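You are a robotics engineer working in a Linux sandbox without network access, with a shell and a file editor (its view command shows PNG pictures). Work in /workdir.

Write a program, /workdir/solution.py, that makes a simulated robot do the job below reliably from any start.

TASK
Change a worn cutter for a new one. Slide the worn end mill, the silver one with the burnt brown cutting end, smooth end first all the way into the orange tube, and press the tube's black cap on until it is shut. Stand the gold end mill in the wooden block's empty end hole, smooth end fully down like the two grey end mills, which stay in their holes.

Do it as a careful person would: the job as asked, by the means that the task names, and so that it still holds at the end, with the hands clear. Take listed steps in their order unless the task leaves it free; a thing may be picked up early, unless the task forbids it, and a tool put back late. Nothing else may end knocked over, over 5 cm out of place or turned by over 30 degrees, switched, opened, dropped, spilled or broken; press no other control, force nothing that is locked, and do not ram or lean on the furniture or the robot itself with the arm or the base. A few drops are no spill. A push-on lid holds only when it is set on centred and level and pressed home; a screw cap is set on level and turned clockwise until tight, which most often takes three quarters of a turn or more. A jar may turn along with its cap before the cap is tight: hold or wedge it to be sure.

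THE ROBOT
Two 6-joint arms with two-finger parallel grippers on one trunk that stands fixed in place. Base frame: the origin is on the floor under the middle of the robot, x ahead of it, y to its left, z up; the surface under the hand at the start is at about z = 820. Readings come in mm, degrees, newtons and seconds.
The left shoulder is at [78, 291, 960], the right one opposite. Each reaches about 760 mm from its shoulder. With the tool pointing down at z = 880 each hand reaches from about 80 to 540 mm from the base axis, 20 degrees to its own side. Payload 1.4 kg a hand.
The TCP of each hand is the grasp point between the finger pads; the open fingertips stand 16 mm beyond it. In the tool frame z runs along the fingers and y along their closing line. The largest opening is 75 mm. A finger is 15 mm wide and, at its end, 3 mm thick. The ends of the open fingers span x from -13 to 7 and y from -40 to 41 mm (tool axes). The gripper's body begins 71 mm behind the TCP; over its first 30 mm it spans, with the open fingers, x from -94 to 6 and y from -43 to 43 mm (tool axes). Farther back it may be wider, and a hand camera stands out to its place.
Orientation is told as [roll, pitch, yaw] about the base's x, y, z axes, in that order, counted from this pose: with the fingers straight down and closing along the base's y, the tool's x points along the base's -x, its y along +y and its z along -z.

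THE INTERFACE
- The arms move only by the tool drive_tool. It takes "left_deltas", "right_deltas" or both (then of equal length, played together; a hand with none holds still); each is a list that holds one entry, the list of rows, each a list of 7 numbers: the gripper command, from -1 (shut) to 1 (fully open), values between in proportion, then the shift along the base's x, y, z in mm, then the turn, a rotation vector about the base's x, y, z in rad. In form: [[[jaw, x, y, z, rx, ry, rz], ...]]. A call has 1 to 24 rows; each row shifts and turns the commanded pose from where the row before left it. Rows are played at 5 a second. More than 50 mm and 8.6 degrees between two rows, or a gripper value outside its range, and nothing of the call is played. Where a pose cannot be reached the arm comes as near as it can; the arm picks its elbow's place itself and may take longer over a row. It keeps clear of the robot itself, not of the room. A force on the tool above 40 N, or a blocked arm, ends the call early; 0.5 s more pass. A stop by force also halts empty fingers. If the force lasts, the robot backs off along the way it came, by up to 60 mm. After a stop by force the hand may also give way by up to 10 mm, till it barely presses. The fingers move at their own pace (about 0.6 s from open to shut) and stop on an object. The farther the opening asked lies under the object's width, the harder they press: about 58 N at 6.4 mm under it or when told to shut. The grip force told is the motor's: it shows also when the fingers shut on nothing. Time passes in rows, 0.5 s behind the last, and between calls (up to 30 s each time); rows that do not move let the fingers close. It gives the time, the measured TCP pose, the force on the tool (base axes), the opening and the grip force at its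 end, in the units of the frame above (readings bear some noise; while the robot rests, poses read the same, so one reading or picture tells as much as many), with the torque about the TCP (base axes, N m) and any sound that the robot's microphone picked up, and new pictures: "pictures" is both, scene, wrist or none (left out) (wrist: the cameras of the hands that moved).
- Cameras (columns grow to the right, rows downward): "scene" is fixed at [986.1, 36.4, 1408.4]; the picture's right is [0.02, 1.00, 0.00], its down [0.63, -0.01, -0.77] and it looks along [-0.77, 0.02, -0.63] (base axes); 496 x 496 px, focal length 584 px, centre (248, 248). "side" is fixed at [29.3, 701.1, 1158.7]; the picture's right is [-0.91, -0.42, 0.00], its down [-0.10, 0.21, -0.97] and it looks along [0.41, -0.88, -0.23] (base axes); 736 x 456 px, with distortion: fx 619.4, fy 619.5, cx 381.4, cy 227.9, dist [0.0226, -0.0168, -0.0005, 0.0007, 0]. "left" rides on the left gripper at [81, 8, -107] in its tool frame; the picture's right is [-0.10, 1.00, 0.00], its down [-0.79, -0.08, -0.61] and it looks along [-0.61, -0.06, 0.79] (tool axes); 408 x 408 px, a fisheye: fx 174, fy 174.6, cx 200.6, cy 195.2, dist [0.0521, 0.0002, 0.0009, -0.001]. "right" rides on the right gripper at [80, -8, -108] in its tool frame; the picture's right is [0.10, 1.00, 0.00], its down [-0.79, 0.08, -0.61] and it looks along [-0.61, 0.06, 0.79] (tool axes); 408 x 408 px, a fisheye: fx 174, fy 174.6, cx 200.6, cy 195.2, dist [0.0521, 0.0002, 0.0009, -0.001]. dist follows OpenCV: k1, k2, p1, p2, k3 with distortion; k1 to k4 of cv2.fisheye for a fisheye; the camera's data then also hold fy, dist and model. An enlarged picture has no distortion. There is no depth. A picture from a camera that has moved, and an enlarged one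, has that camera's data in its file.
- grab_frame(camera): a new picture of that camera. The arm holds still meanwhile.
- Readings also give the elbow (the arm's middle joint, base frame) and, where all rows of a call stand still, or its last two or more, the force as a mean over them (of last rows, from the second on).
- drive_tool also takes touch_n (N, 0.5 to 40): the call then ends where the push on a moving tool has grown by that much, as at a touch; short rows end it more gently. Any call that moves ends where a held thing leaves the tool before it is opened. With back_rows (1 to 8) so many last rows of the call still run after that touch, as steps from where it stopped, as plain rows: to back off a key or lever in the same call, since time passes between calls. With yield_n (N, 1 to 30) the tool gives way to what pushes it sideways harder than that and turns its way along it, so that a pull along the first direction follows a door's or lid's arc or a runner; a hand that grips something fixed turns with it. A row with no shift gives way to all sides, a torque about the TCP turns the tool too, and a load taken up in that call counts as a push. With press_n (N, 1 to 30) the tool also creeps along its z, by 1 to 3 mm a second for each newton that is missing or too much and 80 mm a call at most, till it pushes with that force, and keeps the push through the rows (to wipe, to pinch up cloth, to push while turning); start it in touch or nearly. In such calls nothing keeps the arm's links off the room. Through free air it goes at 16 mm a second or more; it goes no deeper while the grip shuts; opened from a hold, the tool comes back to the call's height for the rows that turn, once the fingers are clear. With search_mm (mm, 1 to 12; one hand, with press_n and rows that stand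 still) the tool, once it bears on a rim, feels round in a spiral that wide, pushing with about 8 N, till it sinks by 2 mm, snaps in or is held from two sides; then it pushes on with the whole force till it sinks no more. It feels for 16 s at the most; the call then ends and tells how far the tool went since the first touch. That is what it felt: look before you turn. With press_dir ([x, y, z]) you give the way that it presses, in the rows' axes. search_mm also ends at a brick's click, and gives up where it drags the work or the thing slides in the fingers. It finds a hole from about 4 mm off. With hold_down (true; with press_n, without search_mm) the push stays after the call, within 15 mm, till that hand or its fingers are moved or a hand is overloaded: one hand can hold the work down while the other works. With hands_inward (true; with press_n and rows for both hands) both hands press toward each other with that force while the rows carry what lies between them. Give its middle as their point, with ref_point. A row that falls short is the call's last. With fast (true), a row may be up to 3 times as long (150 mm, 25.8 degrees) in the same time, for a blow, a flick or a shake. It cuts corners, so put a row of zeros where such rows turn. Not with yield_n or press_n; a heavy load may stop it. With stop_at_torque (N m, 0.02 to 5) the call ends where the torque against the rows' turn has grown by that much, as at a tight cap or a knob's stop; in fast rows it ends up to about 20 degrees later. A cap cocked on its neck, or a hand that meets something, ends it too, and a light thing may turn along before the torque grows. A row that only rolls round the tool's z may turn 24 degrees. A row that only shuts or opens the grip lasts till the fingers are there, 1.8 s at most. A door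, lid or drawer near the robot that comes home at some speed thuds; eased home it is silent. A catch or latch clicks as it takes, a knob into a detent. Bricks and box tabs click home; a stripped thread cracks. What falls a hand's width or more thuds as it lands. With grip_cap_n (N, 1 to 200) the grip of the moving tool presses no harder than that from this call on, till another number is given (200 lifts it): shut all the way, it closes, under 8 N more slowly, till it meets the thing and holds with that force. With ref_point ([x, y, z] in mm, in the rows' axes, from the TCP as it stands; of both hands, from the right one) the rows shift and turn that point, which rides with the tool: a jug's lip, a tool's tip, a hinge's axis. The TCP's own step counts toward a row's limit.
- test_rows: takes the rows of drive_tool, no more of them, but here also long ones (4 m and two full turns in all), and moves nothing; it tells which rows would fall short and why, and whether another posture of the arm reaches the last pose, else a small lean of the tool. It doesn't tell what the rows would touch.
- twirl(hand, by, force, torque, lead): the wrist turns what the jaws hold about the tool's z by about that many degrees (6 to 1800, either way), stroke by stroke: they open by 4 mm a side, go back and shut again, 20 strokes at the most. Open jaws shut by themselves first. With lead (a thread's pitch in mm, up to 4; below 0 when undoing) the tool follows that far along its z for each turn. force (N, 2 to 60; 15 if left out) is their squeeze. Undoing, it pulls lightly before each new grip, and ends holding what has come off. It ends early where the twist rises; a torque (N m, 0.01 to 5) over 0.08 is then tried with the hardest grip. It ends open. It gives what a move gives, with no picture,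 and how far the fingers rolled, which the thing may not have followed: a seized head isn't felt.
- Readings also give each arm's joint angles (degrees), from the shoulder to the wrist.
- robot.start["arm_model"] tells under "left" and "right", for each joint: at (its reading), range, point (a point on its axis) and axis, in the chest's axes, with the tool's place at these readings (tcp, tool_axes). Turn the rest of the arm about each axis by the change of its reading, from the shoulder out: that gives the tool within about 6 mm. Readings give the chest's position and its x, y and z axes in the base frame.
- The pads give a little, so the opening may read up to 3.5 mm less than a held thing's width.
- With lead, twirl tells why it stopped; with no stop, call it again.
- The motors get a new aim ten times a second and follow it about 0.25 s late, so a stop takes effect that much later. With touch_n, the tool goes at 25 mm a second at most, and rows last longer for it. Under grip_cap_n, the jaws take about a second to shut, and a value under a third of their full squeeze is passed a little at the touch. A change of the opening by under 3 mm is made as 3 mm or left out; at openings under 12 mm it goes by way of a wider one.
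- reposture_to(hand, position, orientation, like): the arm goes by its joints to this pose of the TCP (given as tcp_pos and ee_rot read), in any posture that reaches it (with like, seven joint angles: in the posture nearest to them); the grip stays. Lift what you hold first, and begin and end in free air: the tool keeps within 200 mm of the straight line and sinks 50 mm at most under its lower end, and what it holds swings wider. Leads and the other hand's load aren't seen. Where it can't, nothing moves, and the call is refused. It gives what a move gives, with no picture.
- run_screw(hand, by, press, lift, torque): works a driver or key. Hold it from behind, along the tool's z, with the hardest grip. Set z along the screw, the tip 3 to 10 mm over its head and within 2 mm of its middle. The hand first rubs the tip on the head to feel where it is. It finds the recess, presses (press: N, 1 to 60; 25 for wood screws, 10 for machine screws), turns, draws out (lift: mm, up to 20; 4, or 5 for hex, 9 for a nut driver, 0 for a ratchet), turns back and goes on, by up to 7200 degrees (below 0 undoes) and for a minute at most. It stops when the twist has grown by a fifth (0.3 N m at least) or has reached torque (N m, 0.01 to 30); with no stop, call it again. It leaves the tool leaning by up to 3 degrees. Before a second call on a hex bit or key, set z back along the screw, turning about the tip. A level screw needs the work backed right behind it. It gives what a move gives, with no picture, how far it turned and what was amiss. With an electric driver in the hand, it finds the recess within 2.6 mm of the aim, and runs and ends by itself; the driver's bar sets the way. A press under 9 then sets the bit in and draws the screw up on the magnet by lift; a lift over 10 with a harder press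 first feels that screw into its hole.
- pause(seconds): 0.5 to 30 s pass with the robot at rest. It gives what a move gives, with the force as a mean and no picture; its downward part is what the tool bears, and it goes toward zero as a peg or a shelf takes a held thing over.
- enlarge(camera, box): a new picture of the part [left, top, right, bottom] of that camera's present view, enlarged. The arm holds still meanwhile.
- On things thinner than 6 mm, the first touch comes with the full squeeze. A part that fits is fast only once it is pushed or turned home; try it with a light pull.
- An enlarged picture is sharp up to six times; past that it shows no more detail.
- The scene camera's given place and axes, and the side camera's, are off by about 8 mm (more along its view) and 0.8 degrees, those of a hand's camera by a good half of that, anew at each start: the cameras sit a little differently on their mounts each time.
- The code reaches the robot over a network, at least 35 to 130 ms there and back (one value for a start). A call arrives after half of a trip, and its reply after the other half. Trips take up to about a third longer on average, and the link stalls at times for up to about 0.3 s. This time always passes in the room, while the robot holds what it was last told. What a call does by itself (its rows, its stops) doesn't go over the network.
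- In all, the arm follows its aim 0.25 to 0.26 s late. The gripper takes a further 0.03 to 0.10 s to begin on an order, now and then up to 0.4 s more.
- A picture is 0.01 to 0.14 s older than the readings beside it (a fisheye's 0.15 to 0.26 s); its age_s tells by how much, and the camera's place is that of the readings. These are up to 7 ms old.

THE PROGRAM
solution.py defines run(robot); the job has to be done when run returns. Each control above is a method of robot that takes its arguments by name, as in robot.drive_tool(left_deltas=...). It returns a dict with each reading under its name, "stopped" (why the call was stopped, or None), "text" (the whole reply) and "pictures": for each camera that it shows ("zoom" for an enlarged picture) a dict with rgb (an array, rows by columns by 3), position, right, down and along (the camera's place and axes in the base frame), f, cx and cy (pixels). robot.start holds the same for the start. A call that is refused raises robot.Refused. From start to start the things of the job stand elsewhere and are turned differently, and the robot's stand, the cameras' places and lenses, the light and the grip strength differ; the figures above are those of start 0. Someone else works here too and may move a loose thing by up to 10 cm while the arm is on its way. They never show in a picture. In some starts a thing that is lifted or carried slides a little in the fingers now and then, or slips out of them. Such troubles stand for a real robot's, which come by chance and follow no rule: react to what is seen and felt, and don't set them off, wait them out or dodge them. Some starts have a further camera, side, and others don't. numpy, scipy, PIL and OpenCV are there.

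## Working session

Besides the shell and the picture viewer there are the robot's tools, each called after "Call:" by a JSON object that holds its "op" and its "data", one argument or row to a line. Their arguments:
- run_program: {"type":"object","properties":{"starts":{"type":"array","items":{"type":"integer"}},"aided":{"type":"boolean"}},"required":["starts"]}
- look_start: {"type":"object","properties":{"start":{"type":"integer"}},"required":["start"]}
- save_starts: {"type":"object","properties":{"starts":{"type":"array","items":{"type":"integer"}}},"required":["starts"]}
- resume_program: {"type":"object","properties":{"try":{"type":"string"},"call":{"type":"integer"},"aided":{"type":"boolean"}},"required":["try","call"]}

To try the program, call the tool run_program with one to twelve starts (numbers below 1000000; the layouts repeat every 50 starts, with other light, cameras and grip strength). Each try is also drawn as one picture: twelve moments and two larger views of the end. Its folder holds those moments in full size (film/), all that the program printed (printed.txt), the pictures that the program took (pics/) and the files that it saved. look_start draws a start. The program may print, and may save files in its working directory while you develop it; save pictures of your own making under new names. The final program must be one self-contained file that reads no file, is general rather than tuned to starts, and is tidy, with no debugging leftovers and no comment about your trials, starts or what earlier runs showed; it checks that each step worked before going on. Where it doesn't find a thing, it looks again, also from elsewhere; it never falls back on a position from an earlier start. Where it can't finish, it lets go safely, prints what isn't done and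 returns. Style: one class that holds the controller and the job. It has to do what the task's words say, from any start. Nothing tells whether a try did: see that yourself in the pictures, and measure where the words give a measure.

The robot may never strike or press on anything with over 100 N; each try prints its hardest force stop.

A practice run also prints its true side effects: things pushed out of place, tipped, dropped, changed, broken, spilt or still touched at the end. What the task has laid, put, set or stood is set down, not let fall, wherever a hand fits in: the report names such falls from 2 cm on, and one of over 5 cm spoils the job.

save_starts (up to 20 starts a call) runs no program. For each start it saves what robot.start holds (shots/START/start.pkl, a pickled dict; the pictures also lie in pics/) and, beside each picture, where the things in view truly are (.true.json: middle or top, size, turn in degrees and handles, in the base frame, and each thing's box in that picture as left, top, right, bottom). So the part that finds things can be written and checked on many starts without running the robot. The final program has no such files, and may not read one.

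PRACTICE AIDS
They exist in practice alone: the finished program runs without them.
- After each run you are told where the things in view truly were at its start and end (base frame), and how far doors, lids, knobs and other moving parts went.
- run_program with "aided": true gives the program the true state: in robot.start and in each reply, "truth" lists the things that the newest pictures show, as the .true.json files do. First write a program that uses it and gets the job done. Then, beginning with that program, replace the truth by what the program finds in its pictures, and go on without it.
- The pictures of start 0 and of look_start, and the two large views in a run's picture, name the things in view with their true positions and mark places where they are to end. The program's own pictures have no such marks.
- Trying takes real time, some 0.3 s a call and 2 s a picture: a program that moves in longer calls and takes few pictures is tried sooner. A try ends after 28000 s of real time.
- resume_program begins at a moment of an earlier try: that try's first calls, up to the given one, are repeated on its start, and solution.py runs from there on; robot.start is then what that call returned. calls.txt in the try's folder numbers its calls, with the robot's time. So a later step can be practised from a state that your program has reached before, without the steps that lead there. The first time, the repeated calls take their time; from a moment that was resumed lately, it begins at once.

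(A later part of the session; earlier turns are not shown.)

```bash
cd /workdir && cat src/2_vis.py && cat src/9_dev.py && cat build.sh
```

```text
def project(picture, X):
    """Pixels of points given in the camera's axes."""
    x, y, z = np.moveaxis(X, -1, 0)
    if picture.get('model') == 'fisheye':
        r = np.hypot(x, y) + 1e-9
        angle = np.arctan2(r, z)
        scale = angle * np.polyval([*picture['dist'][::-1], 1], angle ** 2) / r
    else:
        scale = 1 / np.maximum(z, 1e-3)
    return np.stack([picture['cx'] + picture['f'] * x * scale,
                     picture['cy'] + picture.get('fy', picture['f']) * y * scale], -1)


def framed(picture, uv):
    """Which pixels lie well inside a picture, and inside a fisheye's circle."""
    inside = ((uv > 4) & (uv < np.array(picture['rgb'].shape[1::-1]) - 5)).all(-1)
    if picture.get('model') == 'fisheye':
        inside &= np.linalg.norm(uv - [picture['cx'], picture['cy']], axis=-1) < 1.12 * picture['f']
    return inside


def sample(image, uv):
    count = uv.size // 2
    grid = np.resize(np.clip(uv, -9, 9999).astype(np.float32), (count // 256 + 1, 256, 2))
    values = cv2.remap(image, grid, None, cv2.INTER_LINEAR, borderMode=cv2.BORDER_REPLICATE)
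    return values.reshape(-1, *image.shape[2:])[:count].reshape(uv.shape[:-1] + image.shape[2:])


def straight(a, b, outward, count, contrast, slack=0.1):
    """Edge points as rows of: place, tangent, outward direction, contrast, and the model's slack in mm."""
    a, b = np.asarray(a, float), np.asarray(b, float)
    places = a + np.outer((np.arange(count) + 0.5) / count, b - a)
    return np.hstack([places, np.tile([*unit(b - a), *outward, *contrast, slack], (count, 1))])


def arc(centre, radius, middle, half, outward, count, contrast, slack=0.1):
    """Edge points on a level circle; outward has a radial and an axial part."""
    angle = middle + half * ((2 * np.arange(count) + 1) / count - 1)
    radial = np.stack([np.cos(angle), np.sin(angle), 0 * angle], 1)
    return np.hstack([centre + radius * radial, np.cross(UP, radial), outward[0] * radial + outward[1] * UP,
                      np.tile([*contrast, slack], (count, 1))])


def flanks(eye, radius, low, high, count, contrast, slack=0.1):
    """The two straight outlines of a cylinder."""
    middle, half = np.arctan2(eye[1], eye[0]), np.arccos(radius / max(np.hypot(*eye[:2]), radius))
    radials = [np.array([np.cos(a), np.sin(a), 0]) for a in (middle - half, middle + half)]
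    return np.vstack([straight(radius * r + low * UP, radius * r + high * UP, r, count, contrast, slack)
                      for r in radials])


def rim(eye, radius, height, facing, count, contrast, bevel=0.0, slack=0.1):
    """The outline of a cylinder's end that faces up (1) or down (-1)."""
    middle = np.arctan2(eye[1], eye[0]) + np.pi * (facing * (eye[2] - height) > 0)
    return arc((height - facing * bevel) * UP, radius - bevel, middle, 1.35, (1, facing), count, contrast, slack)


def outline(kind, eye):
    """The edges of a thing as seen from a point in its own frame."""
    if kind == 'tube':
        parts = [flanks(eye, TUBE_RADIUS, 1, TUBE_HEIGHT - 2, 24, WARM), rim(eye, TUBE_RADIUS, 0, -1, 12, WARM),
                 rim(eye, TUBE_RADIUS, TUBE_HEIGHT, 1, 12, WARM, 0.3)]
        if eye[2] > TUBE_HEIGHT + 0.3 * np.hypot(*eye[:2]):
            parts.append(arc(MOUTHS['tube'], TUBE_BORE, 0, np.pi, (-1, 0), 16, LIGHT, 0.25))
    elif kind == 'cap':
        parts = [flanks(eye, CAP_RADIUS, 2, CAP_HEIGHT - 2, 6, DARK), rim(eye, CAP_RADIUS, 0, -1, 24, DARK, 0.2),
                 rim(eye, CAP_RADIUS, CAP_HEIGHT, 1, 16, DARK, 0.3)]
    elif kind in MILLS:
        smooth, fluted = (WARM, WARM) if kind == 'gold' else (ANY, DARK)
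        parts = [flanks(eye, MILL_RADIUS, 1, SHANK, 20, smooth, 0.05), rim(eye, MILL_RADIUS, 0, -1, 10, smooth, 0.1),
                 flanks(eye, MILL_RADIUS - 0.6, SHANK + 6, MILL_LENGTH - 2, 8, fluted, 0.7),
                 rim(eye, MILL_RADIUS - 0.6, MILL_LENGTH - 0.5, 1, 6, fluted, slack=0.7)]
    else:
        parts, half = [], BLOCK / 2
        for along, sign_a, sign_b in itertools.product(range(3), (-1, 1), (-1, 1)):
            a, b = sign_a * np.eye(3)[(along + 1) % 3], sign_b * np.eye(3)[(along + 2) % 3]
            centre, reach = half * (UP + a + b), np.eye(3)[along] * (half - 2)
            if (eye - centre) @ a * ((eye - centre) @ b) < 0:
                parts.append(straight(centre - reach, centre + reach, a + b, 8 if along else 20, WARM, 0.2))
        over = eye - MOUTHS['block']
        if over[2] > 0.15 * np.hypot(*over[:2]):
            parts.append(arc(MOUTHS['block'], HOLE_RADIUS, 0, np.pi, (-1, 0), 24, ANY))
    return np.vstack(parts)


def finger_outline(width):
    """The edges of the open fingers as their own camera sees them."""
    parts = []
    for s in (-1, 1):
        y = s * width / 2
        parts += [straight((7, y + s * 2.9, 15), (7, y + s * 7.4, -10), (0, s, 0), 14, DARK),
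                  straight((7, y + s * 8.4, -13), (7, y + s * 16.5, -34), (0, s, 0), 8, DARK, 0.3),
                  straight((7, y + s * 1.0, 16), (7, y + s * 2.2, 16), (0, 0, 1), 3, DARK),
                  straight((4, y, 15.8), (-4, y, 15.8), (0, -s, 1), 6, DARK),
                  straight((-6.5, y, 15), (-25, y, -7), (0, -s, 0), 12, DARK)]
    return np.vstack(parts)


def find_edges(image, uv, normals, contrast, reach):
    """The offsets in pixels of the six clearest edges along each normal, and how clear they are (0 to 1).

    A clear edge has the expected contrast and a calm picture just outside it."""
    steps = np.arange(-2 * int(reach) - 4, 2 * int(reach) + 15) / 2
    along = normals[:, ::-1] * [-1, 1]
    profile = sum(sample(image, (uv + k * along)[:, None] + steps[:, None] * normals[:, None])
                  for k in (-1, 0, 1)) / 3
    change = profile[:, :-3] - profile[:, 3:]
    size = np.linalg.norm(change, axis=2)
    signed = np.einsum('nsc,nc->ns', change, contrast)
    strength = np.where(contrast.any(1)[:, None], np.minimum(size, np.maximum(signed, 0) * 2.5), size)
    beyond = cv2.dilate(strength, np.ones((1, 5)), anchor=(0, 0))[:, 7:-1]
    steps, strength = steps[1:-10] + 0.75, strength[:, 1:-7]
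    before, at, after = size[:, :-8], size[:, 1:-7], size[:, 2:-6]
    clear = np.maximum(strength - 0.8 * beyond, 0) / (strength + 0.06)
    clear *= (at >= before) & (at > after)
    offsets = steps + np.clip(0.25 * (before - after) / np.minimum(before - 2 * at + after, -1e-6), -0.25, 0.25)
    best = np.argsort(-clear, axis=1)[:, :6]
    return np.take_along_axis(offsets, best, 1), np.take_along_axis(clear, best, 1)


def agree(offsets, clear, modes, tolerance):
    """Picks for each point of an outline the edge that suits the best joint shift of all, out of a mix of modes.

    Gives each edge's offset, its clearness, and how far it lies from that shift."""
    random = np.random.default_rng(0)
    worth = np.float32(0.8 * ramp(clear, 0.15, 0.4) + 0.3 * clear)
    mixes = np.zeros((1, modes.shape[1]))
    for spread in (1.3, 0.5, 0.25, 0.12, 0.05):
        mixes = np.vstack([mixes, mixes[np.arange(500) % len(mixes)] + spread * random.normal(size=(500, mixes.shape[1]))])
        misses = np.float32(offsets - (mixes @ modes.T)[..., None])
        width = np.float32(np.hypot(tolerance, 0.2 * spread * np.linalg.norm(modes, axis=1)))[:, None]
        merit = worth / (1 + (misses / width) ** 2 / 2) ** 2
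        order = np.argsort(0.4 * (mixes ** 2).sum(1) - merit.max(2).sum(1))
        mixes = mixes[order[:25]]
    chosen = np.arange(len(offsets)), merit[order[0]].argmax(1)
    return offsets[chosen], clear[chosen], misses[order[0]][chosen]


def likeness(image, kind):
    """For each pixel: how much it looks like a thing's foot, like its head, and unlike what lies round it."""
    red, green, blue = np.moveaxis(image + 0.02, 2, 0)
    warmth, yellow, light, colour = 1 - blue / red, green / red, image.max(2), np.ptp(image, axis=2)
    clutter = np.maximum(ramp(light, 0.7, 0.4), ramp(colour / (light + 0.1), 0.15, 0.35))
    if kind == 'tube':
        foot = head = around = ramp(warmth, 0.45, 0.75) * ramp(yellow, 0.35, 0.48) * ramp(yellow, 0.8, 0.7)
    elif kind == 'gold':
        foot = head = ramp(warmth, 0.15, 0.45) * ramp(yellow, 0.62, 0.74)
        around = np.maximum(head, 0.7 * clutter)
    elif kind == 'block':
        foot = head = around = ramp(warmth, 0.15, 0.35) * ramp(warmth, 0.9, 0.78) * ramp(yellow, 0.45, 0.55)
    elif kind == 'cap':
        foot = head = ramp(light, 0.85, 0.5) * ramp(colour, 0.2, 0.08)
        around = clutter
    else:
        table = cv2.medianBlur(np.uint8(np.clip(light * 128, 0, 255)), 41) / np.float32(128)
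        foot = ramp(cv2.blur(np.abs(light - table), (3, 3)), 0.03, 0.15) * ramp(np.abs(warmth), 0.4, 0.2)
        head = ramp(light / (table + 0.01), 0.85, 0.55) * ramp(warmth, 0.0, 0.25) * ramp(red - green, 0.45, 0.25)
        around = np.maximum(0.5 * foot, clutter)
    return np.dstack([foot, head, around]).astype(np.float32)


def resemblance(picture, maps, kind, centres, yaws):
    """How well a thing on the table, with its middle at each of these places, matches a picture (up to 1)."""
    radius, length = SIZES[kind]
    axis = UP + 0 * centres if kind in ('tube', 'cap') else np.stack([np.cos(yaws), np.sin(yaws), 0 * yaws], 1)
    view = unit(centres - picture['eye'])
    side = unit(np.cross(axis, view))
    forth = np.cross(view, side)
    half = axis * length / 2 + forth * radius * np.abs((axis * view).sum(1, keepdims=True))
    pixel = np.linalg.norm(centres - picture['eye'], axis=1, keepdims=True) / picture['f']
    margin = 2 * pixel + (6.5 if kind == 'block' else 2.5)
    places = np.concatenate([np.linspace(-0.9, 0.9, 10), *[np.linspace(-0.7, 0.7, 6)] * 2])
    inner = [t * half + k * radius * side for t, k in zip(places, np.repeat([0, -0.5, 0.5], [10, 6, 6]))]
    sides = [t * half + k * (radius + margin) * side for k in (-1, 1) for t in np.linspace(-0.8, 0.8, 6)]
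    ends = [t * (half + margin * forth) + k * radius * side for t in (-1, 1) for k in (-0.4, 0, 0.4)]
    uv = project(picture, (centres[:, None] + np.stack(inner + sides + ends, 1) - picture['eye']) @ picture['axes'])
    values = np.where(framed(picture, uv)[..., None], sample(maps, uv), [0, 0, 0.5])
    inside = np.where(places > 0.2, values[:, :22, 1], values[:, :22, 0])
    weights = np.ones(22)
    if kind == 'tube':  # A white label may cover it above its foot.
        weights = np.select([places < -0.8, places < 0], [4, 0], 1)
    inside = inside @ weights / weights.sum()
    if kind == 'worn':
        inside = np.sqrt(inside * values[:, :22, 1][:, places > 0.45].mean(1))
    return inside - 0.7 * values[:, 22:34, 2].mean(1) - 0.4 * values[:, 34:, 2].mean(1)


def resting(kind, centre, yaw):
    """The pose of a thing that rests on the table with its middle over a place."""
    foot = np.array([centre[0], centre[1], TABLE])
    if kind in MILLS:
        return foot + MILL_RADIUS * UP - toward(yaw) * MILL_LENGTH / 2, lying(yaw)
    return foot, turn(2, yaw)


def colours(picture, X):
    return sample(picture['image'], project(picture, (X - picture['eye']) @ picture['axes']))


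def mill_colours(picture, p, R, start, end):
    """The colours on three lines along a stretch of a lying mill."""
    return colours(picture, p + (np.linspace(start, end, 24)[:, None] * UP + [[[0, y, 0]] for y in (-2.5, 0, 2.5)]) @ R.T)


def flutes_evidence(picture, p, R):
    """Evidence (-1 to 1) that a lying mill's flutes are at the end where they are believed to be."""
    foot, head = (np.abs(np.diff(mill_colours(picture, p, R, z + 4, z + 36).sum(2))).mean() for z in (0, SHANK))
    return (head - foot) / (head + foot + 1e-6) * ramp(picture['f'] / np.linalg.norm(p - picture['eye']), 1.2, 2)


def looks_worn(picture, p, R):
    """Whether a lying mill has a silver shank and a dark cutting end."""
    foot, head = mill_colours(picture, p, R, 3, 25) + 0.02, mill_colours(picture, p, R, 58, 80)
    return np.median(foot[..., 2] / foot[..., 0]) > 0.75 and head.mean() < 0.55 * foot.mean()


def dark_post(picture, column):
    """How clearly (0 to 1) something dark and slim stands along a column of points."""
    side = unit(np.cross(UP, column[0] - picture['eye']))
    red = colours(picture, column[:, None] + np.outer((-11, -3, 0, 3, 11), side))[..., 0]
    beside = red[:, [0, 4]].min(1)
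    return ramp((beside - red[:, 1:4].mean(1)) / (beside + 0.15), 0, 0.4).mean()


# ---------------- development only ----------------
import pickle, time, traceback
np.set_printoptions(precision=1, suppress=True, linewidth=220)
TRUE = {'tube': 'end mill tube', 'cap': 'tube cap', 'block': 'end mill block', 'worn': 'worn 12 mm end mill', 'gold': '12 mm end mill'}
def slant(R): return np.degrees(np.arccos(np.clip(R[2, 2], -1, 1)))
class Tap:
    def __init__(s, robot): s.r = robot; s.start = robot.start; s.Refused = robot.Refused; s.n = 0; s.log = []; s.truth = robot.start.get('truth'); s.t = 0
    def __getattr__(s, k):
        def call(**kw):
            r = getattr(s.r, k)(**kw); s.n += 1; s.truth = r.get('truth', s.truth) if r.get('pictures') else s.truth; s.t = r.get('time_s', s.t)
            s.log.append((k, kw, r))
            ex = [l[:200] for l in r['text'].split('\n') if 'heard' in l or 'stopped' in l.lower() or 'short' in l]
            if ex: s.say(ex)
            return r
        return call
    def say(s, *a):
        with open('trace.txt', 'a') as f: print(f'[{s.n} {s.t:.0f}s]', *a, file=f)
class Dev(Job):
    moves = []; fits = []
    def say(s, *a): s.robot.say(*a)
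    def true(s, name):
        c = [np.array(t['centre']) for t in s.robot.truth or [] if t['name'] == TRUE.get(name)]
        return min(c, key=lambda x: np.linalg.norm(x - s.middle(name))) if c else None
    def picture(s, *a):
        p = super().picture(*a); p['n'] = s.robot.n; return p
    def fit(s, picture, name, *a):
        s.quality = (0, 0); before = s.snapshot(); ok = super().fit(picture, name, *a); s.fits.append((picture['n'], name, ok, before, s.snapshot(), s.lenses[picture['camera']]['white']))
        if not ok: s.say('  fit FAILED', picture['camera'], name, len(s.edges(picture, name)[0]), np.round(s.quality, 2).tolist())
        return ok
    def adopt(s, picture, name, centre, yaw):
        old = s.middle(name); ok = super().adopt(picture, name, centre, yaw); s.say('  adopt', picture['camera'], name, ok, old, '->', centre, round(yaw)); return ok
    def report(s, names):
        return ' '.join(f"{n}{s.middle(n) - s.true(n) if s.true(n) is not None else s.middle(n)}" for n in names if n in SIZES)
    def survey(s, camera):
        seen = super().survey(camera); s.say(' survey', camera, s.report(seen)); return seen
    def inspect(s, camera, names, *a, **k):
        seen = super().inspect(camera, names, *a, **k); s.say(' inspect', camera, s.report(seen), *[f'cert {s.bodies[n].certainty:.2f}' for n in seen if n in ('gold', 'block')]); return seen
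    def play(s, hand, aims, *a, **k):
        arm = s.arms[hand]; q0 = arm.q
        try:
            r = super().play(hand, aims, *a, **k)
            if s.tip: p, R = s.pose(hand); s.say('  push', p + R @ s.tip[1] - s.mouth('tube'), 'F', np.array(r[hand + '_wrist_force']), 'aim-q', arm.aim - arm.q)
            return r
        finally: s.moves.append((s.robot.n, hand, q0, np.array(aims), arm.q, arm.sag, s.droop(hand, arm.q), arm.load))
    def glide(s, hand, p, *a, **k):
        r = super().glide(hand, p, *a, **k); s.say('  glide', hand, p, 'err', s.pose(hand)[0] - p); return r
    def settle(s, hand, p, *a):
        n = s.robot.n; super().settle(hand, p, *a); s.say('  settle', s.robot.n - n, 'err', s.pose(hand)[0] - p, 'sag', s.arms[hand].sag.round(2).tolist())
    def pick(s, name, grip):
        s.say('PICK', name, grip.hand[0], int(grip.along), grip.heading, grip.tilt, f'e{grip.ease:.1f}'); r = super().pick(name, grip); s.say(' picked', r, s.arms[grip.hand].width); return r
    def lay(s, hand, p, R): s.say('LAY', p, round(bearing(R[:, 2]))); return super().lay(hand, p, R)
    def press(s, hand, tip):
        s.say('PRESS tilt', round(180 - slant(s.pose(hand)[1])), 'q', s.arms[hand].q); s.tip = hand, tip
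        try: super().press(hand, tip)
        finally: s.tip = None
    tip = None
    def measure(s, name):
        r = super().measure(name); h = s.bodies[name]; hand = h.holder
        s.say(' MEASURE landing', s.landing(hand, name)[0].round(2).tolist(), 'h', round(-s.sunk(name), 1), 'slant', round(slant(s.pose(name)[1]), 1), 'held', h.p, h.R[:, 2].round(3).tolist(), r); return r
    def trim(s, hand, name, goal, tol):
        n = s.robot.n; super().trim(hand, name, goal, tol); s.say(' trim', s.robot.n - n, s.landing(hand, name)[0].round(2).tolist())
    def dip(s, hand, name, depth):
        r = super().dip(hand, name, depth); s.say('DIP', name, r, s.pose(name)[0] - s.mouth(HOSTS[name])); return r
    def depth(s, name):
        r = super().depth(name); s.say('DEPTH', name, round(r, 2), s.bodies[name].p, round(slant(s.pose(name)[1]), 1)); return r
    def turn_round(s, name): s.say(' TURN', name); super().turn_round(name)
    def tube_filled(s):
        pics = []; old = s.picture
        s.picture = lambda *a: pics.append(old(*a)) or pics[-1]
        try: r = super().tube_filled()
        finally: del s.picture
        spots = s.mouth('tube') + [q * toward(a) for q in (1.5, 3, 4.5, 6, 7) for a in range(0, 360, 15)]
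        a, b = np.percentile(colours(pics[-1], spots)[:, 0], (4, 80)); v = unit(pics[-1]['eye'] - s.mouth('tube')); s.say('FILLED', r, round(a / b, 2), 'elev', round(np.degrees(np.arcsin(v[2])))); return r
    def watch(s, hand, point):
        n = s.robot.n; super().watch(hand, point); s.say(' WATCH', hand, s.pose(hand)[0] if s.robot.n > n else 'NONE')
    def clear_hands(s):
        s.say('CLEAR'); super().clear_hands()
def run(robot):
    global print
    tap = Tap(robot); job = None; import builtins; old = builtins.print
    def print(*a, **k):
        old(*a, **k)
        if not k: tap.say('PRINT', *a)
    try: job = Dev(tap); job.run()
    finally:
        pickle.dump(dict(start=tap.start, log=tap.log, moves=Dev.moves, fits=Dev.fits), open('log.pkl', 'wb'))
        if job: tap.say('END errors', *[a.error for a in job.arms.values()])
#!/bin/bash
# ./build.sh [dev]
cd /workdir; cat src/1_geo.py src/2_vis.py src/3_job.py > job.py
if [ "$1" = dev ]; then cat job.py src/9_dev.py > solution.py; else cp job.py solution.py; fi
python -c "import solution" && wc -l solution.py
```

```bash
cd /workdir && sed -n 1,480p src/3_job.py
```

```text
def grip_pose(kind, p, R, grip):
    """The tool's pose for a grip on a thing that rests on the table; the fingers' ends just reach the table."""
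    if kind in MILLS:
        place, axes = p + grip.along * R[:, 2], leaning(bearing(R[:, 2]) + grip.heading, grip.tilt)
    else:
        axes = leaning(grip.heading, grip.tilt)
        place = p - 8 * axes[:, 2]
    return np.array([place[0], place[1], TABLE - (TIPS @ axes[2]).min()]), axes


def upright_pose(held_p, held_R, foot, heading):
    """The tool's pose that holds a thing upright with its foot at a place, given its pose in the tool's axes."""
    axis = held_R[:, 2]
    R = leaning(heading, np.degrees(np.arctan2(-axis[0], -axis[2])))
    R = spin(np.cross(R @ axis, UP)) @ R
    return foot - R @ held_p, R


def weakest(first, second):
    """The ease of a plan of two parts: mostly that of its harder part."""
    return 0.85 * min(first, second) + 0.15 * max(first, second)


class Setback(Exception):
    """A step has gone wrong and must be begun again."""


class Job:
    def __init__(self, robot):
        self.robot = robot
        self.covariance = np.zeros((0, 0))
        self.arms, self.bodies, self.lenses = {}, {}, {}
        self.snapped = False
        for hand in SIDE:
            self.arms[hand] = SimpleNamespace(at=self.claim(12), error=np.zeros(12), q=np.zeros(6), sag=np.zeros(6),
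                                              opening=75.0, load=None, grip=None)
        self.read(robot.start)
        for hand, arm in self.arms.items():
            arm.aim, arm.opening = arm.q, arm.width
            self.covariance[arm.at, arm.at] = np.diag(np.square([1.5, 2, 2, 3, 3, 4, *PLAY]))
            self.add(f'{hand} fingers', hand, *self.pose(hand), np.zeros(6))
        for camera in ('scene', *SIDE):
            lens = self.lenses[camera] = dict(robot.grab_frame(camera=camera)['pictures'][camera], white=150.0)
            axes = np.column_stack([lens['right'], lens['down'], lens['along']])
            self.add(f'{camera} camera', camera if camera in SIDE else None, np.array(lens['position']),
                     Rotation.from_matrix(axes).as_matrix(), [4.5] * 3 + [0.5] * 3 if camera in SIDE else [10] * 3 + [0.8] * 3)
        for name in SIZES:
            self.add(name, None, *resting(name, BENCH.mean(0), 0), np.zeros(6))

    # ----- What is known: the filter's state -----

    def claim(self, count):
        self.covariance = np.pad(self.covariance, (0, count))
        return slice(len(self.covariance) - count, len(self.covariance))

    def add(self, name, *placing):
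        self.bodies[name] = SimpleNamespace(at=self.claim(6), known=False, certainty=0.0)
        self.put(name, *placing)

    def put(self, name, holder, p, R, spread):
        """Sets a body's pose anew. It then rides on its holder, in whose axes the spread is given."""
        body = self.bodies[name]
        origin, frame = self.pose(holder)
        body.holder, body.p, body.R = holder, frame.T @ (p - origin), frame.T @ R
        self.covariance[body.at, :] = self.covariance[:, body.at] = 0
        self.loosen(name, spread)

    def loosen(self, name, spread):
        at = self.bodies[name].at
        self.covariance[at, at] += np.diag(np.square(spread))

    def unsettle(self, name, shift, yaw):
        """Allows that a thing on the table has slid and turned by about this much."""
        self.loosen(name, [shift, shift, 0, 0, 0, yaw * (name not in ('tube', 'cap'))])

    def turn_round(self, name):
        """Swaps the ends of a thing that lies on the table."""
        body = self.bodies[name]
        shift = 2 * (self.middle(name) - body.p) * [1, 1, 0]
        body.p, body.R = body.p + shift, turn(2, 180) @ body.R
        change = np.eye(len(self.covariance))
        change[body.at, body.at][:3, 3:] = np.radians(np.cross(np.eye(3), shift).T)
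        self.covariance = change @ self.covariance @ change.T

    def seat(self, name):
        """Believes that a thing sits fully down in its host."""
        host = HOSTS[name]
        self.put(name, host, self.mouth(host) - DEPTHS[name] * UP, self.pose(host)[1], [1, 1, 2, 1, 1, 0])
        self.bodies[name].known = True

    def ground(self, name, known):
        """Believes that a thing rests on the table under its last place; if that is not known, it must be sought."""
        self.put(name, None, *resting(name, self.middle(name), self.heading(name)), [0, 0, 0.1, 0, 0, 0])
        self.unsettle(name, 5, 4)
        self.bodies[name].known = known

    def placed(self, name):
        """The pose of a hand or body, and its twist for a unit change of each part of the state."""
        if name in self.bodies:
            body = self.bodies[name]
            origin, frame, twist = self.placed(body.holder)
            p = origin + frame @ body.p
            twist[:, body.at] = np.block([[frame, np.radians(np.cross(p, frame.T).T)], [0 * frame, np.radians(frame)]])
            return p, frame @ body.R, twist
        twist = np.zeros((6, len(self.covariance)))
        if name is None:
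            return np.zeros(3), np.eye(3), twist
        p, R, pivots, axes = chain(name, self.posture(name))
        twist[:, self.arms[name].at] = np.tile(np.radians(np.hstack([np.cross(pivots, axes), axes]).T), 2)
        return p, R, twist

    def pose(self, name):
        return self.placed(name)[:2]

    def posture(self, hand):
        """The true joint angles: the readings, a lasting error, and one that changes as the arm moves."""
        arm = self.arms[hand]
        return arm.q + arm.error[:6] + arm.error[6:]

    def middle(self, name):
        p, R = self.pose(name)
        return p + R[:, 2] * (BLOCK[2] if name == 'block' else SIZES[name][1]) / 2

    def heading(self, name):
        return bearing(self.pose(name)[1][:, 2 if name in MILLS else 0])

    def mouth(self, host):
        p, R = self.pose(host)
        return p + R @ MOUTHS[host]

    def loose(self):
        return [name for name in SIZES if self.bodies[name].holder is None]

    def face(self, name):
        """What a thing is recognised by: the tube by its cap, once that is on."""
        return 'cap' if self.bodies['cap'].holder == name else name

    def correct(self, step):
        for arm in self.arms.values():
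            arm.error = arm.error + step[arm.at]
        for body in self.bodies.values():
            body.p, body.R = body.p + step[body.at][:3], spin(np.radians(step[body.at][3:])) @ body.R

    def snapshot(self):
        return copy.deepcopy((self.covariance, {**self.arms, **self.bodies}))

    def restore(self, snapshot):
        self.covariance, saved = copy.deepcopy(snapshot)
        for name, part in {**self.arms, **self.bodies}.items():
            vars(part).update(vars(saved[name]))

    def read(self, reply):
        for hand, arm in self.arms.items():
            R = Rotation.from_euler('xyz', reply[f'{hand}_ee_rot'], degrees=True).as_matrix() @ DOWN_POSE
            q = inverse(hand, np.array(reply[f'{hand}_tcp_pos'], float), R)
            keep, changing = np.exp(-np.abs(q - arm.q).max() / 30), slice(arm.at.start + 6, arm.at.stop)
            arm.q, arm.width = q, reply[f'{hand}_grip_width']
            arm.error[6:] *= keep
            self.covariance[changing, :] *= keep
            self.covariance[:, changing] *= keep
            self.slacken(hand, 1 - keep ** 2)

    def slacken(self, hand, share):
        """Allows for a share of the play in an arm's joints."""
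        at = self.arms[hand].at
        self.covariance[at, at][6:, 6:] += share * np.diag(PLAY ** 2)

    # ----- Looking -----

    def picture(self, camera, point=None, size=0):
        """A picture with the table's colour made white; given a point, an enlarged one of what lies round it."""
        lens = self.lenses[camera]
        if point is None:
            picture = self.robot.grab_frame(camera=camera)['pictures'][camera]
        else:
            eye, axes = self.pose(f'{camera} camera')
            width = lens['rgb'].shape[0]
            half = int(np.clip(size * lens['f'] / np.linalg.norm(point - eye), width / 12, width / 2))
            u, v = np.clip(project(lens, (point - eye) @ axes), half, width - half).astype(int).tolist()
            picture = self.robot.enlarge(camera=camera, box=[u - half, v - half, u + half, v + half])['pictures']['zoom']
        picture = self.sighted(dict(picture, camera=camera))
        grid = np.array(list(itertools.product(np.arange(310, 700, 8.0), np.arange(-250, 250, 8.0), [TABLE])))
        uv = project(picture, (grid - picture['eye']) @ picture['axes'])
        colours = sample(picture['rgb'].astype(np.float32), uv)[framed(picture, uv)]
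        colours = colours[(np.ptp(colours, axis=1) < 0.25 * colours.mean(1)) & (colours.mean(1) > 70)]
        if len(colours) > 100:
            lens['white'] = np.median(colours, 0)
        picture['image'] = np.float32(picture['rgb'] / lens['white'])
        return picture

    def sighted(self, picture):
        """Gives a picture its camera's pose as it is now believed to be."""
        picture['eye'], picture['axes'], picture['twist'] = self.placed(f"{picture['camera']} camera")
        return picture

    def in_sight(self, picture, name, X):
        """Which points of a thing lie in a picture with no arm or other thing before them."""
        rays = picture['eye'] - X
        length = np.linalg.norm(rays, axis=1, keepdims=True)
        steps = np.hstack([np.tile(np.cumsum(np.linspace(1, 9, 60)), (len(X), 1)), length - np.arange(54, 160, 4)])
        way = X[:, None] + (rays / length)[:, None] * np.clip(steps, 1, length - 50)[..., None]
        free = framed(picture, project(picture, -rays @ picture['axes']))
        if name.endswith('fingers'):
            return free
        for hand, arm in self.arms.items():
            p, R, pivots, _ = chain(hand, self.posture(hand))
            free &= hand_gap((way - p) @ R, arm.width).min(1) > 1
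            links = np.linspace(pivots[1:3], pivots[2:4], 8).reshape(-1, 3) - X[:, None]
            nearest = np.clip(np.einsum('nki,ni->nk', links, rays / length ** 2), 0, 1)
            free &= np.linalg.norm(links - nearest[..., None] * rays[:, None], axis=2).min(1) > 55
        for other in SIZES:
            if other != name and self.bodies[other].known and (other, self.bodies[other].holder) != ('worn', name):
                p, R = self.pose(other)
                free &= thing_gap(other, (way - p) @ R).min(1) > 0.5
        return free

    def edges(self, picture, name):
        """The visible part of a body's outline, and its share of the whole."""
        p, R = self.pose(name)
        holder = self.bodies[name].holder
        edges = outline(name, (picture['eye'] - p) @ R) if name in SIZES else finger_outline(self.arms[holder].width)
        visible = self.in_sight(picture, name, p + edges[:, :3] @ R.T)
        return edges[visible], visible.mean()

    def pixels(self, picture, X):
        """The pixels of points, and their change for a mm along each axis."""
        uv, *near = (project(picture, (X + d - picture['eye']) @ picture['axes']) for d in (0, *0.01 * np.eye(3)))
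        return uv, (np.stack(near, -1) - uv[..., None]) / 0.01

    def fit(self, picture, name, strict=False):
        """Draws a body's outline onto the edges in a picture. The state is kept only if enough of them are found."""
        saved, C = self.snapshot(), self.covariance
        moved = np.zeros(len(C))
        for doubt in (1, 0.4, 0.1, 0.02):
            self.sighted(picture)
            p, R, twist = self.placed(name)
            if doubt > 0.1:
                edges, _ = self.edges(picture, name)
            if len(edges) < 10:
                break
            X = p + edges[:, :3] @ R.T
            uv, slope = self.pixels(picture, X)
            normals = unit(np.einsum('nij,nj->ni', slope, edges[:, 3:6] @ R.T))[:, ::-1] * [1, -1]
            normals *= np.sign(np.einsum('ni,nij,nj->n', normals, slope, edges[:, 6:9] @ R.T))[:, None]
            slope = np.einsum('ni,nij->nj', normals, slope)
            scale = np.linalg.norm(slope, axis=1)
            J = np.hstack([slope, np.cross(X, slope)]) @ (twist - picture['twist'])
            noise = np.hypot(0.3, edges[:, 12] * scale)
            variances, modes = np.linalg.eigh(J @ C @ J.T)
            spreads = np.minimum(np.sqrt(np.abs(variances[-6:])), 3 * np.linalg.norm(scale))
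            modes = doubt * modes[:, -6:] * spreads
            reach = np.clip((3 * np.linalg.norm(modes, axis=1) + 4 * noise).max(), 4, 50)
            offset, clear, miss = agree(*find_edges(picture['image'], uv, normals, edges[:, 9:12], reach),
                                        modes, noise + 0.25)
            trust = ramp(clear, 0.15, 0.4)
            weight = trust / (1 + (miss / (1.5 * noise + 0.3)) ** 2) ** 2 / (2 * noise) ** 2
            # Blur and shadows shift and swell the whole outline a little, which says nothing about the pose.
            blur = np.column_stack([normals, np.ones(len(X))]) * (0.7 if name == 'worn' else 0.35)
            share = np.linalg.solve(np.eye(3) + blur.T * weight @ blur, blur.T * weight)
            pull = C @ J.T * weight @ (np.eye(len(X)) - blur @ share)
            gain = np.linalg.inv(np.eye(len(C)) + pull @ J)
            step = gain @ (pull @ offset - moved)
            self.correct(step)
            moved += step
        else:
            found = trust * (np.abs(offset - blur @ share @ offset) < 0.4 + 2 * noise)
            by_direction = np.linalg.solve(normals.T @ normals + 2 * np.eye(2), normals.T * found @ normals + np.eye(2))
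            self.quality = found.mean(), np.linalg.eigvals(by_direction).real.min()
            least = (0.62 if name == 'cap' else 0.5) + 0.11 * strict
            if found.mean() > least and np.linalg.eigvals(by_direction).real.min() > least - 0.2:
                self.covariance = (gain @ C + C @ gain.T) / 2
                self.sighted(picture)
                return True
        self.restore(saved)
        self.sighted(picture)
        return False

    def holes_evidence(self, picture):
        """Evidence (-1 to 1) that the grey mills stand in the holes of the block where they are believed to be."""
        p, R = self.pose('block')
        evidence = 0.0
        for pair in ((HOLES[3], HOLES[0]), (HOLES[1], HOLES[2])):
            filled, empty = (p + x * R[:, 0] + np.outer(BLOCK[2] + np.arange(10, 50, 4), UP) for x in pair)
            visible = self.in_sight(picture, 'block', filled) & self.in_sight(picture, 'block', empty)
            if visible.sum() >= 4:
                evidence += (dark_post(picture, filled[visible]) - dark_post(picture, empty[visible])) / 2
        return evidence

    def recognise(self, picture, name, strict=False):
        """Fits a thing to a picture; the block and the gold mill are first turned round if the evidence says so."""
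        thing, saved = self.bodies[name], self.snapshot()
        if name in ('gold', 'block') and thing.holder is None:
            if not self.fit(picture, name):
                return False
            certainty = thing.certainty
            if name == 'block':
                certainty += self.holes_evidence(picture)
            elif self.edges(picture, name)[1] > 0.7:
                certainty += flutes_evidence(picture, *self.pose(name))
            self.restore(saved)
            if certainty < 0:
                self.turn_round(name)
            thing.certainty = min(abs(certainty), 2)
        return self.fit(picture, name, strict) and (name != 'worn' or not strict or looks_worn(picture, *self.pose(name)))

    def locate(self, picture, name, reach):
        """The score, middle and heading of the best match for a thing, within reach of its last place."""
        maps = likeness(picture['image'], name)
        radius, length = SIZES[name]
        upright, step = name in ('tube', 'cap'), min(radius * 0.6, 8)
        grid = np.stack(np.meshgrid(*[np.arange(-reach, reach + 1, step)] * 2, [0]), -1).reshape(-1, 3)
        centres = grid[np.linalg.norm(grid, axis=1) <= reach] + self.middle(name)
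        centres = centres[((centres[:, :2] > BENCH[0]) & (centres[:, :2] < BENCH[1])).all(1)]
        for other in self.loose():
            if self.bodies[other].known and self.face(other) != name:
                p, R = self.pose(other)
                centres = centres[thing_gap(other, (centres - p) @ R) > 5]
        spine = centres[:, None] + np.outer((-0.35, 0, 0.35), UP) * length * upright
        uv = project(picture, (spine - picture['eye']) @ picture['axes'])
        centres = centres[(sample(maps, uv)[..., :2].max(2) * framed(picture, uv)).max(1) > 0.3]
        if name not in ('block', 'tube') and reach > 100:
            centres = centres[self.in_sight(picture, name, centres)]
        if not len(centres):
            return 0.0, None, 0.0
        yaws = np.radians([0] if upright else np.arange(0, 360 if name == 'worn' else 180, 12))
        scores = np.array([resemblance(picture, maps, name, centres, np.full(len(centres), yaw)) for yaw in yaws])
        k, i = np.unravel_index(scores.argmax(), scores.shape)
        nudges = np.array(list(itertools.product(np.linspace(-1, 1, 9), repeat=3)))
        centres = centres[i] + nudges * [1.5 * step, 1.5 * step, 0]
        yaws = yaws[k] + 0.15 * nudges[:, 2] * (not upright)
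        scores = resemblance(picture, maps, name, centres, yaws)
        weights = np.exp((scores - scores.max()) / 0.02)
        yaw = np.degrees(weights @ yaws / weights.sum())
        if name in ('gold', 'block') and np.cos(np.radians(yaw - self.heading(name))) < 0:
            yaw += 180
        return scores.max(), weights @ centres / weights.sum(), yaw

    def sighting(self, picture, name):
        """How the pixel of a thing's middle changes with the state, and its covariance for a mm along each axis."""
        X = self.middle(name)
        slope = self.pixels(picture, X)[1]
        return np.hstack([slope, np.cross(X, slope)]) @ (self.placed(name)[2] - picture['twist']), slope @ slope.T

    def take_in(self, picture, name, centre):
        """Takes in a rough sighting of a thing's middle, unless it is too far from where the thing should be."""
        J, metric = self.sighting(picture, name)
        miss = self.pixels(picture, centre)[0] - self.pixels(picture, self.middle(name))[0]
        spread = J @ self.covariance @ J.T + 2.5 ** 2 * metric + 0.7 ** 2 * np.eye(2)
        if miss @ np.linalg.solve(spread, miss) > 16:
            return False
        # The sighting only gives the outline its start, so the covariance is left for the outline to narrow.
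        self.correct(self.covariance @ J.T @ np.linalg.solve(spread, miss))
        self.sighted(picture)
        return True

    def track(self, picture, name):
        """Measures a thing that should still be where it was."""
        face = self.face(name)
        J, metric = self.sighting(self.sighted(picture), face)
        doubt = np.sqrt(np.trace(np.linalg.solve(metric, J @ self.covariance @ J.T)))
        if doubt < 4 and self.recognise(picture, face):
            return True
        saved = self.snapshot()
        score, centre, _ = self.locate(picture, face, min(3 * doubt + 12, 90))
        if score > 0.35 and self.take_in(picture, face, centre) and self.recognise(picture, face):
            return True
        self.restore(saved)
        return False

    def adopt(self, picture, name, centre, yaw):
        """Believes that a thing rests at a new place if its outline is found there."""
        saved, face = self.snapshot(), self.face(name)
        for nudge in (0, 5, -5) if name in MILLS else (0,):
            self.put(name, None, *resting(name, centre, yaw + nudge), [0, 0, 0.1, 0, 0, 0])
            self.unsettle(name, 40, 4)
            self.bodies[name].known, self.bodies[name].certainty = True, 0.0
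            if self.edges(self.sighted(picture), face)[1] > 0.55 and self.recognise(picture, face):
                return True
            self.restore(saved)
        return False

    def has_room(self, name):
        """Whether a thing can be where it is believed to be, or another one is there already."""
        p, R = self.pose(name)
        others = self.obstacles(name, *(guest for guest in HOSTS if self.bodies[guest].holder))
        return thing_gap(name, (others - p) @ R).min() > -3

    def seek(self, picture, name):
        """Looks for a thing near its last place, then all over the bench; an enlarged picture has to bear it out."""
        saved, face = self.snapshot(), self.face(name)
        parts = sorted({face, name})
        for reach in (130, 500) if self.bodies[name].known else (500,):
            score, centre, yaw = self.locate(self.sighted(picture), face, reach)
            if score > (0.45 if face in ('tube', 'block') else 0.55) and self.adopt(picture, name, centre, yaw):
                self.unsettle(name, 1.5, 2)
                if len(self.inspect(picture['camera'], parts, strict=True)) == len(parts) and self.has_room(name):
                    return True
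                self.restore(saved)
        return False

    def survey(self, camera):
        """Looks at all loose things in a camera's view, follows those that have moved, and names those it saw."""
        picture = self.picture(camera)
        known = [name for name in self.loose() if self.bodies[name].known]
        due = [name for name in known if self.edges(picture, self.face(name))[1] > 0.6]
        for name in due:
            self.unsettle(name, 0.3, 0.3)
        start = best = self.snapshot()
        seen = []
        # The first thing sets the camera for the rest. If several then fail, it was the wrong one to begin with.
        for first in range(len(due)):
            tracked = [name for name in due[first:] + due[:first] if self.track(picture, name)]
            if len(tracked) > len(seen):
                seen, best = tracked, self.snapshot()
            if len(seen) >= max(len(due) - 1, 2):
                break
            self.restore(start)
            if camera in SIDE:
                self.slacken(camera, 8)
        self.restore(best)
        return seen + [name for name in self.loose()
                       if name not in seen and (name in due or name not in known) and self.seek(picture, name)]

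    def inspect(self, camera, names, point=None, size=None, strict=False):
        """Measures things in an enlarged picture, and names those that it confirmed."""
        if point is None:
            point, size = self.middle(names[0]), SIZES[names[0]][1] / 2 + 25
        picture = self.picture(camera, point, size)
        return [name for name in names if self.recognise(picture, name, strict)]

    def in_view(self, camera, point):
        eye, axes = self.pose(f'{camera} camera')
        return framed(self.lenses[camera], project(self.lenses[camera], (point - eye) @ axes))

    def hidden(self, camera, name):
        return self.edges(self.sighted(dict(self.lenses[camera], camera=camera)), name)[1] <= 0.6

    def tube_filled(self):
        """Has a hand look down into the tube: an empty one shows its wall, a filled one the worn mill's dark tips."""
        hand = min(SIDE, key=lambda hand: np.linalg.norm(self.mouth('tube') - root(hand)))
        self.park(OTHER[hand])
        self.arms[hand].opening = 75
        self.travel(hand, self.mouth('tube') + 125 * UP, leaning(bearing(self.mouth('tube') - root(hand)), 22))
        self.unsettle('tube', 3, 0)
        if 'tube' not in self.survey(hand):
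            raise Setback('the tube is not where it was')
        picture = self.picture(hand, self.mouth('tube') - 20 * UP, 50)
        self.fit(picture, 'tube')
        spots = self.mouth('tube') + [r * toward(a) for r in (1.5, 3, 4.5, 6, 7) for a in range(0, 360, 15)]
        darkest, wall = np.percentile(colours(picture, spots)[:, 0], (4, 80))
        return darkest < 0.35 * wall

    def look_round(self, camera):
        """A survey that first looks whether a lost cap or gold mill has fallen into its place."""
        for name in ('cap', 'gold'):
            host, saved = HOSTS[name], self.snapshot()
            if self.bodies[host].known and not self.bodies[name].known and self.in_view(camera, self.mouth(host)):
                self.unsettle(host, 2, 0.5)
                self.seat(name)
                if len(self.inspect(camera, [host, name], self.middle(name) - 25 * UP, 75, strict=True)) < 2:
                    self.restore(saved)
        return self.survey(camera)

    def search(self):
        """Looks for all loose things: with the scene camera, then with the hands' cameras from more and more places."""
        seen = self.look_round('scene')
        if self.bodies['tube'].known and not self.bodies['worn'].known and self.tube_filled():
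            self.seat('worn')
        for heading, out in ((35, 330), (55, 380), (15, 380), (40, 240), (30, 480)):
            for hand, s in SIDE.items():
                if set(seen) >= set(self.loose()):
                    return
                self.park(OTHER[hand])
                self.travel(hand, root(hand) + out * toward(-s * heading) + 70 * UP, leaning(-s * heading, 35))
                seen += self.look_round(hand)
        missing = [name for name in self.loose() if name not in seen]
        if missing:
            raise Setback(f"not found on the bench: {', '.join(missing)}")
```

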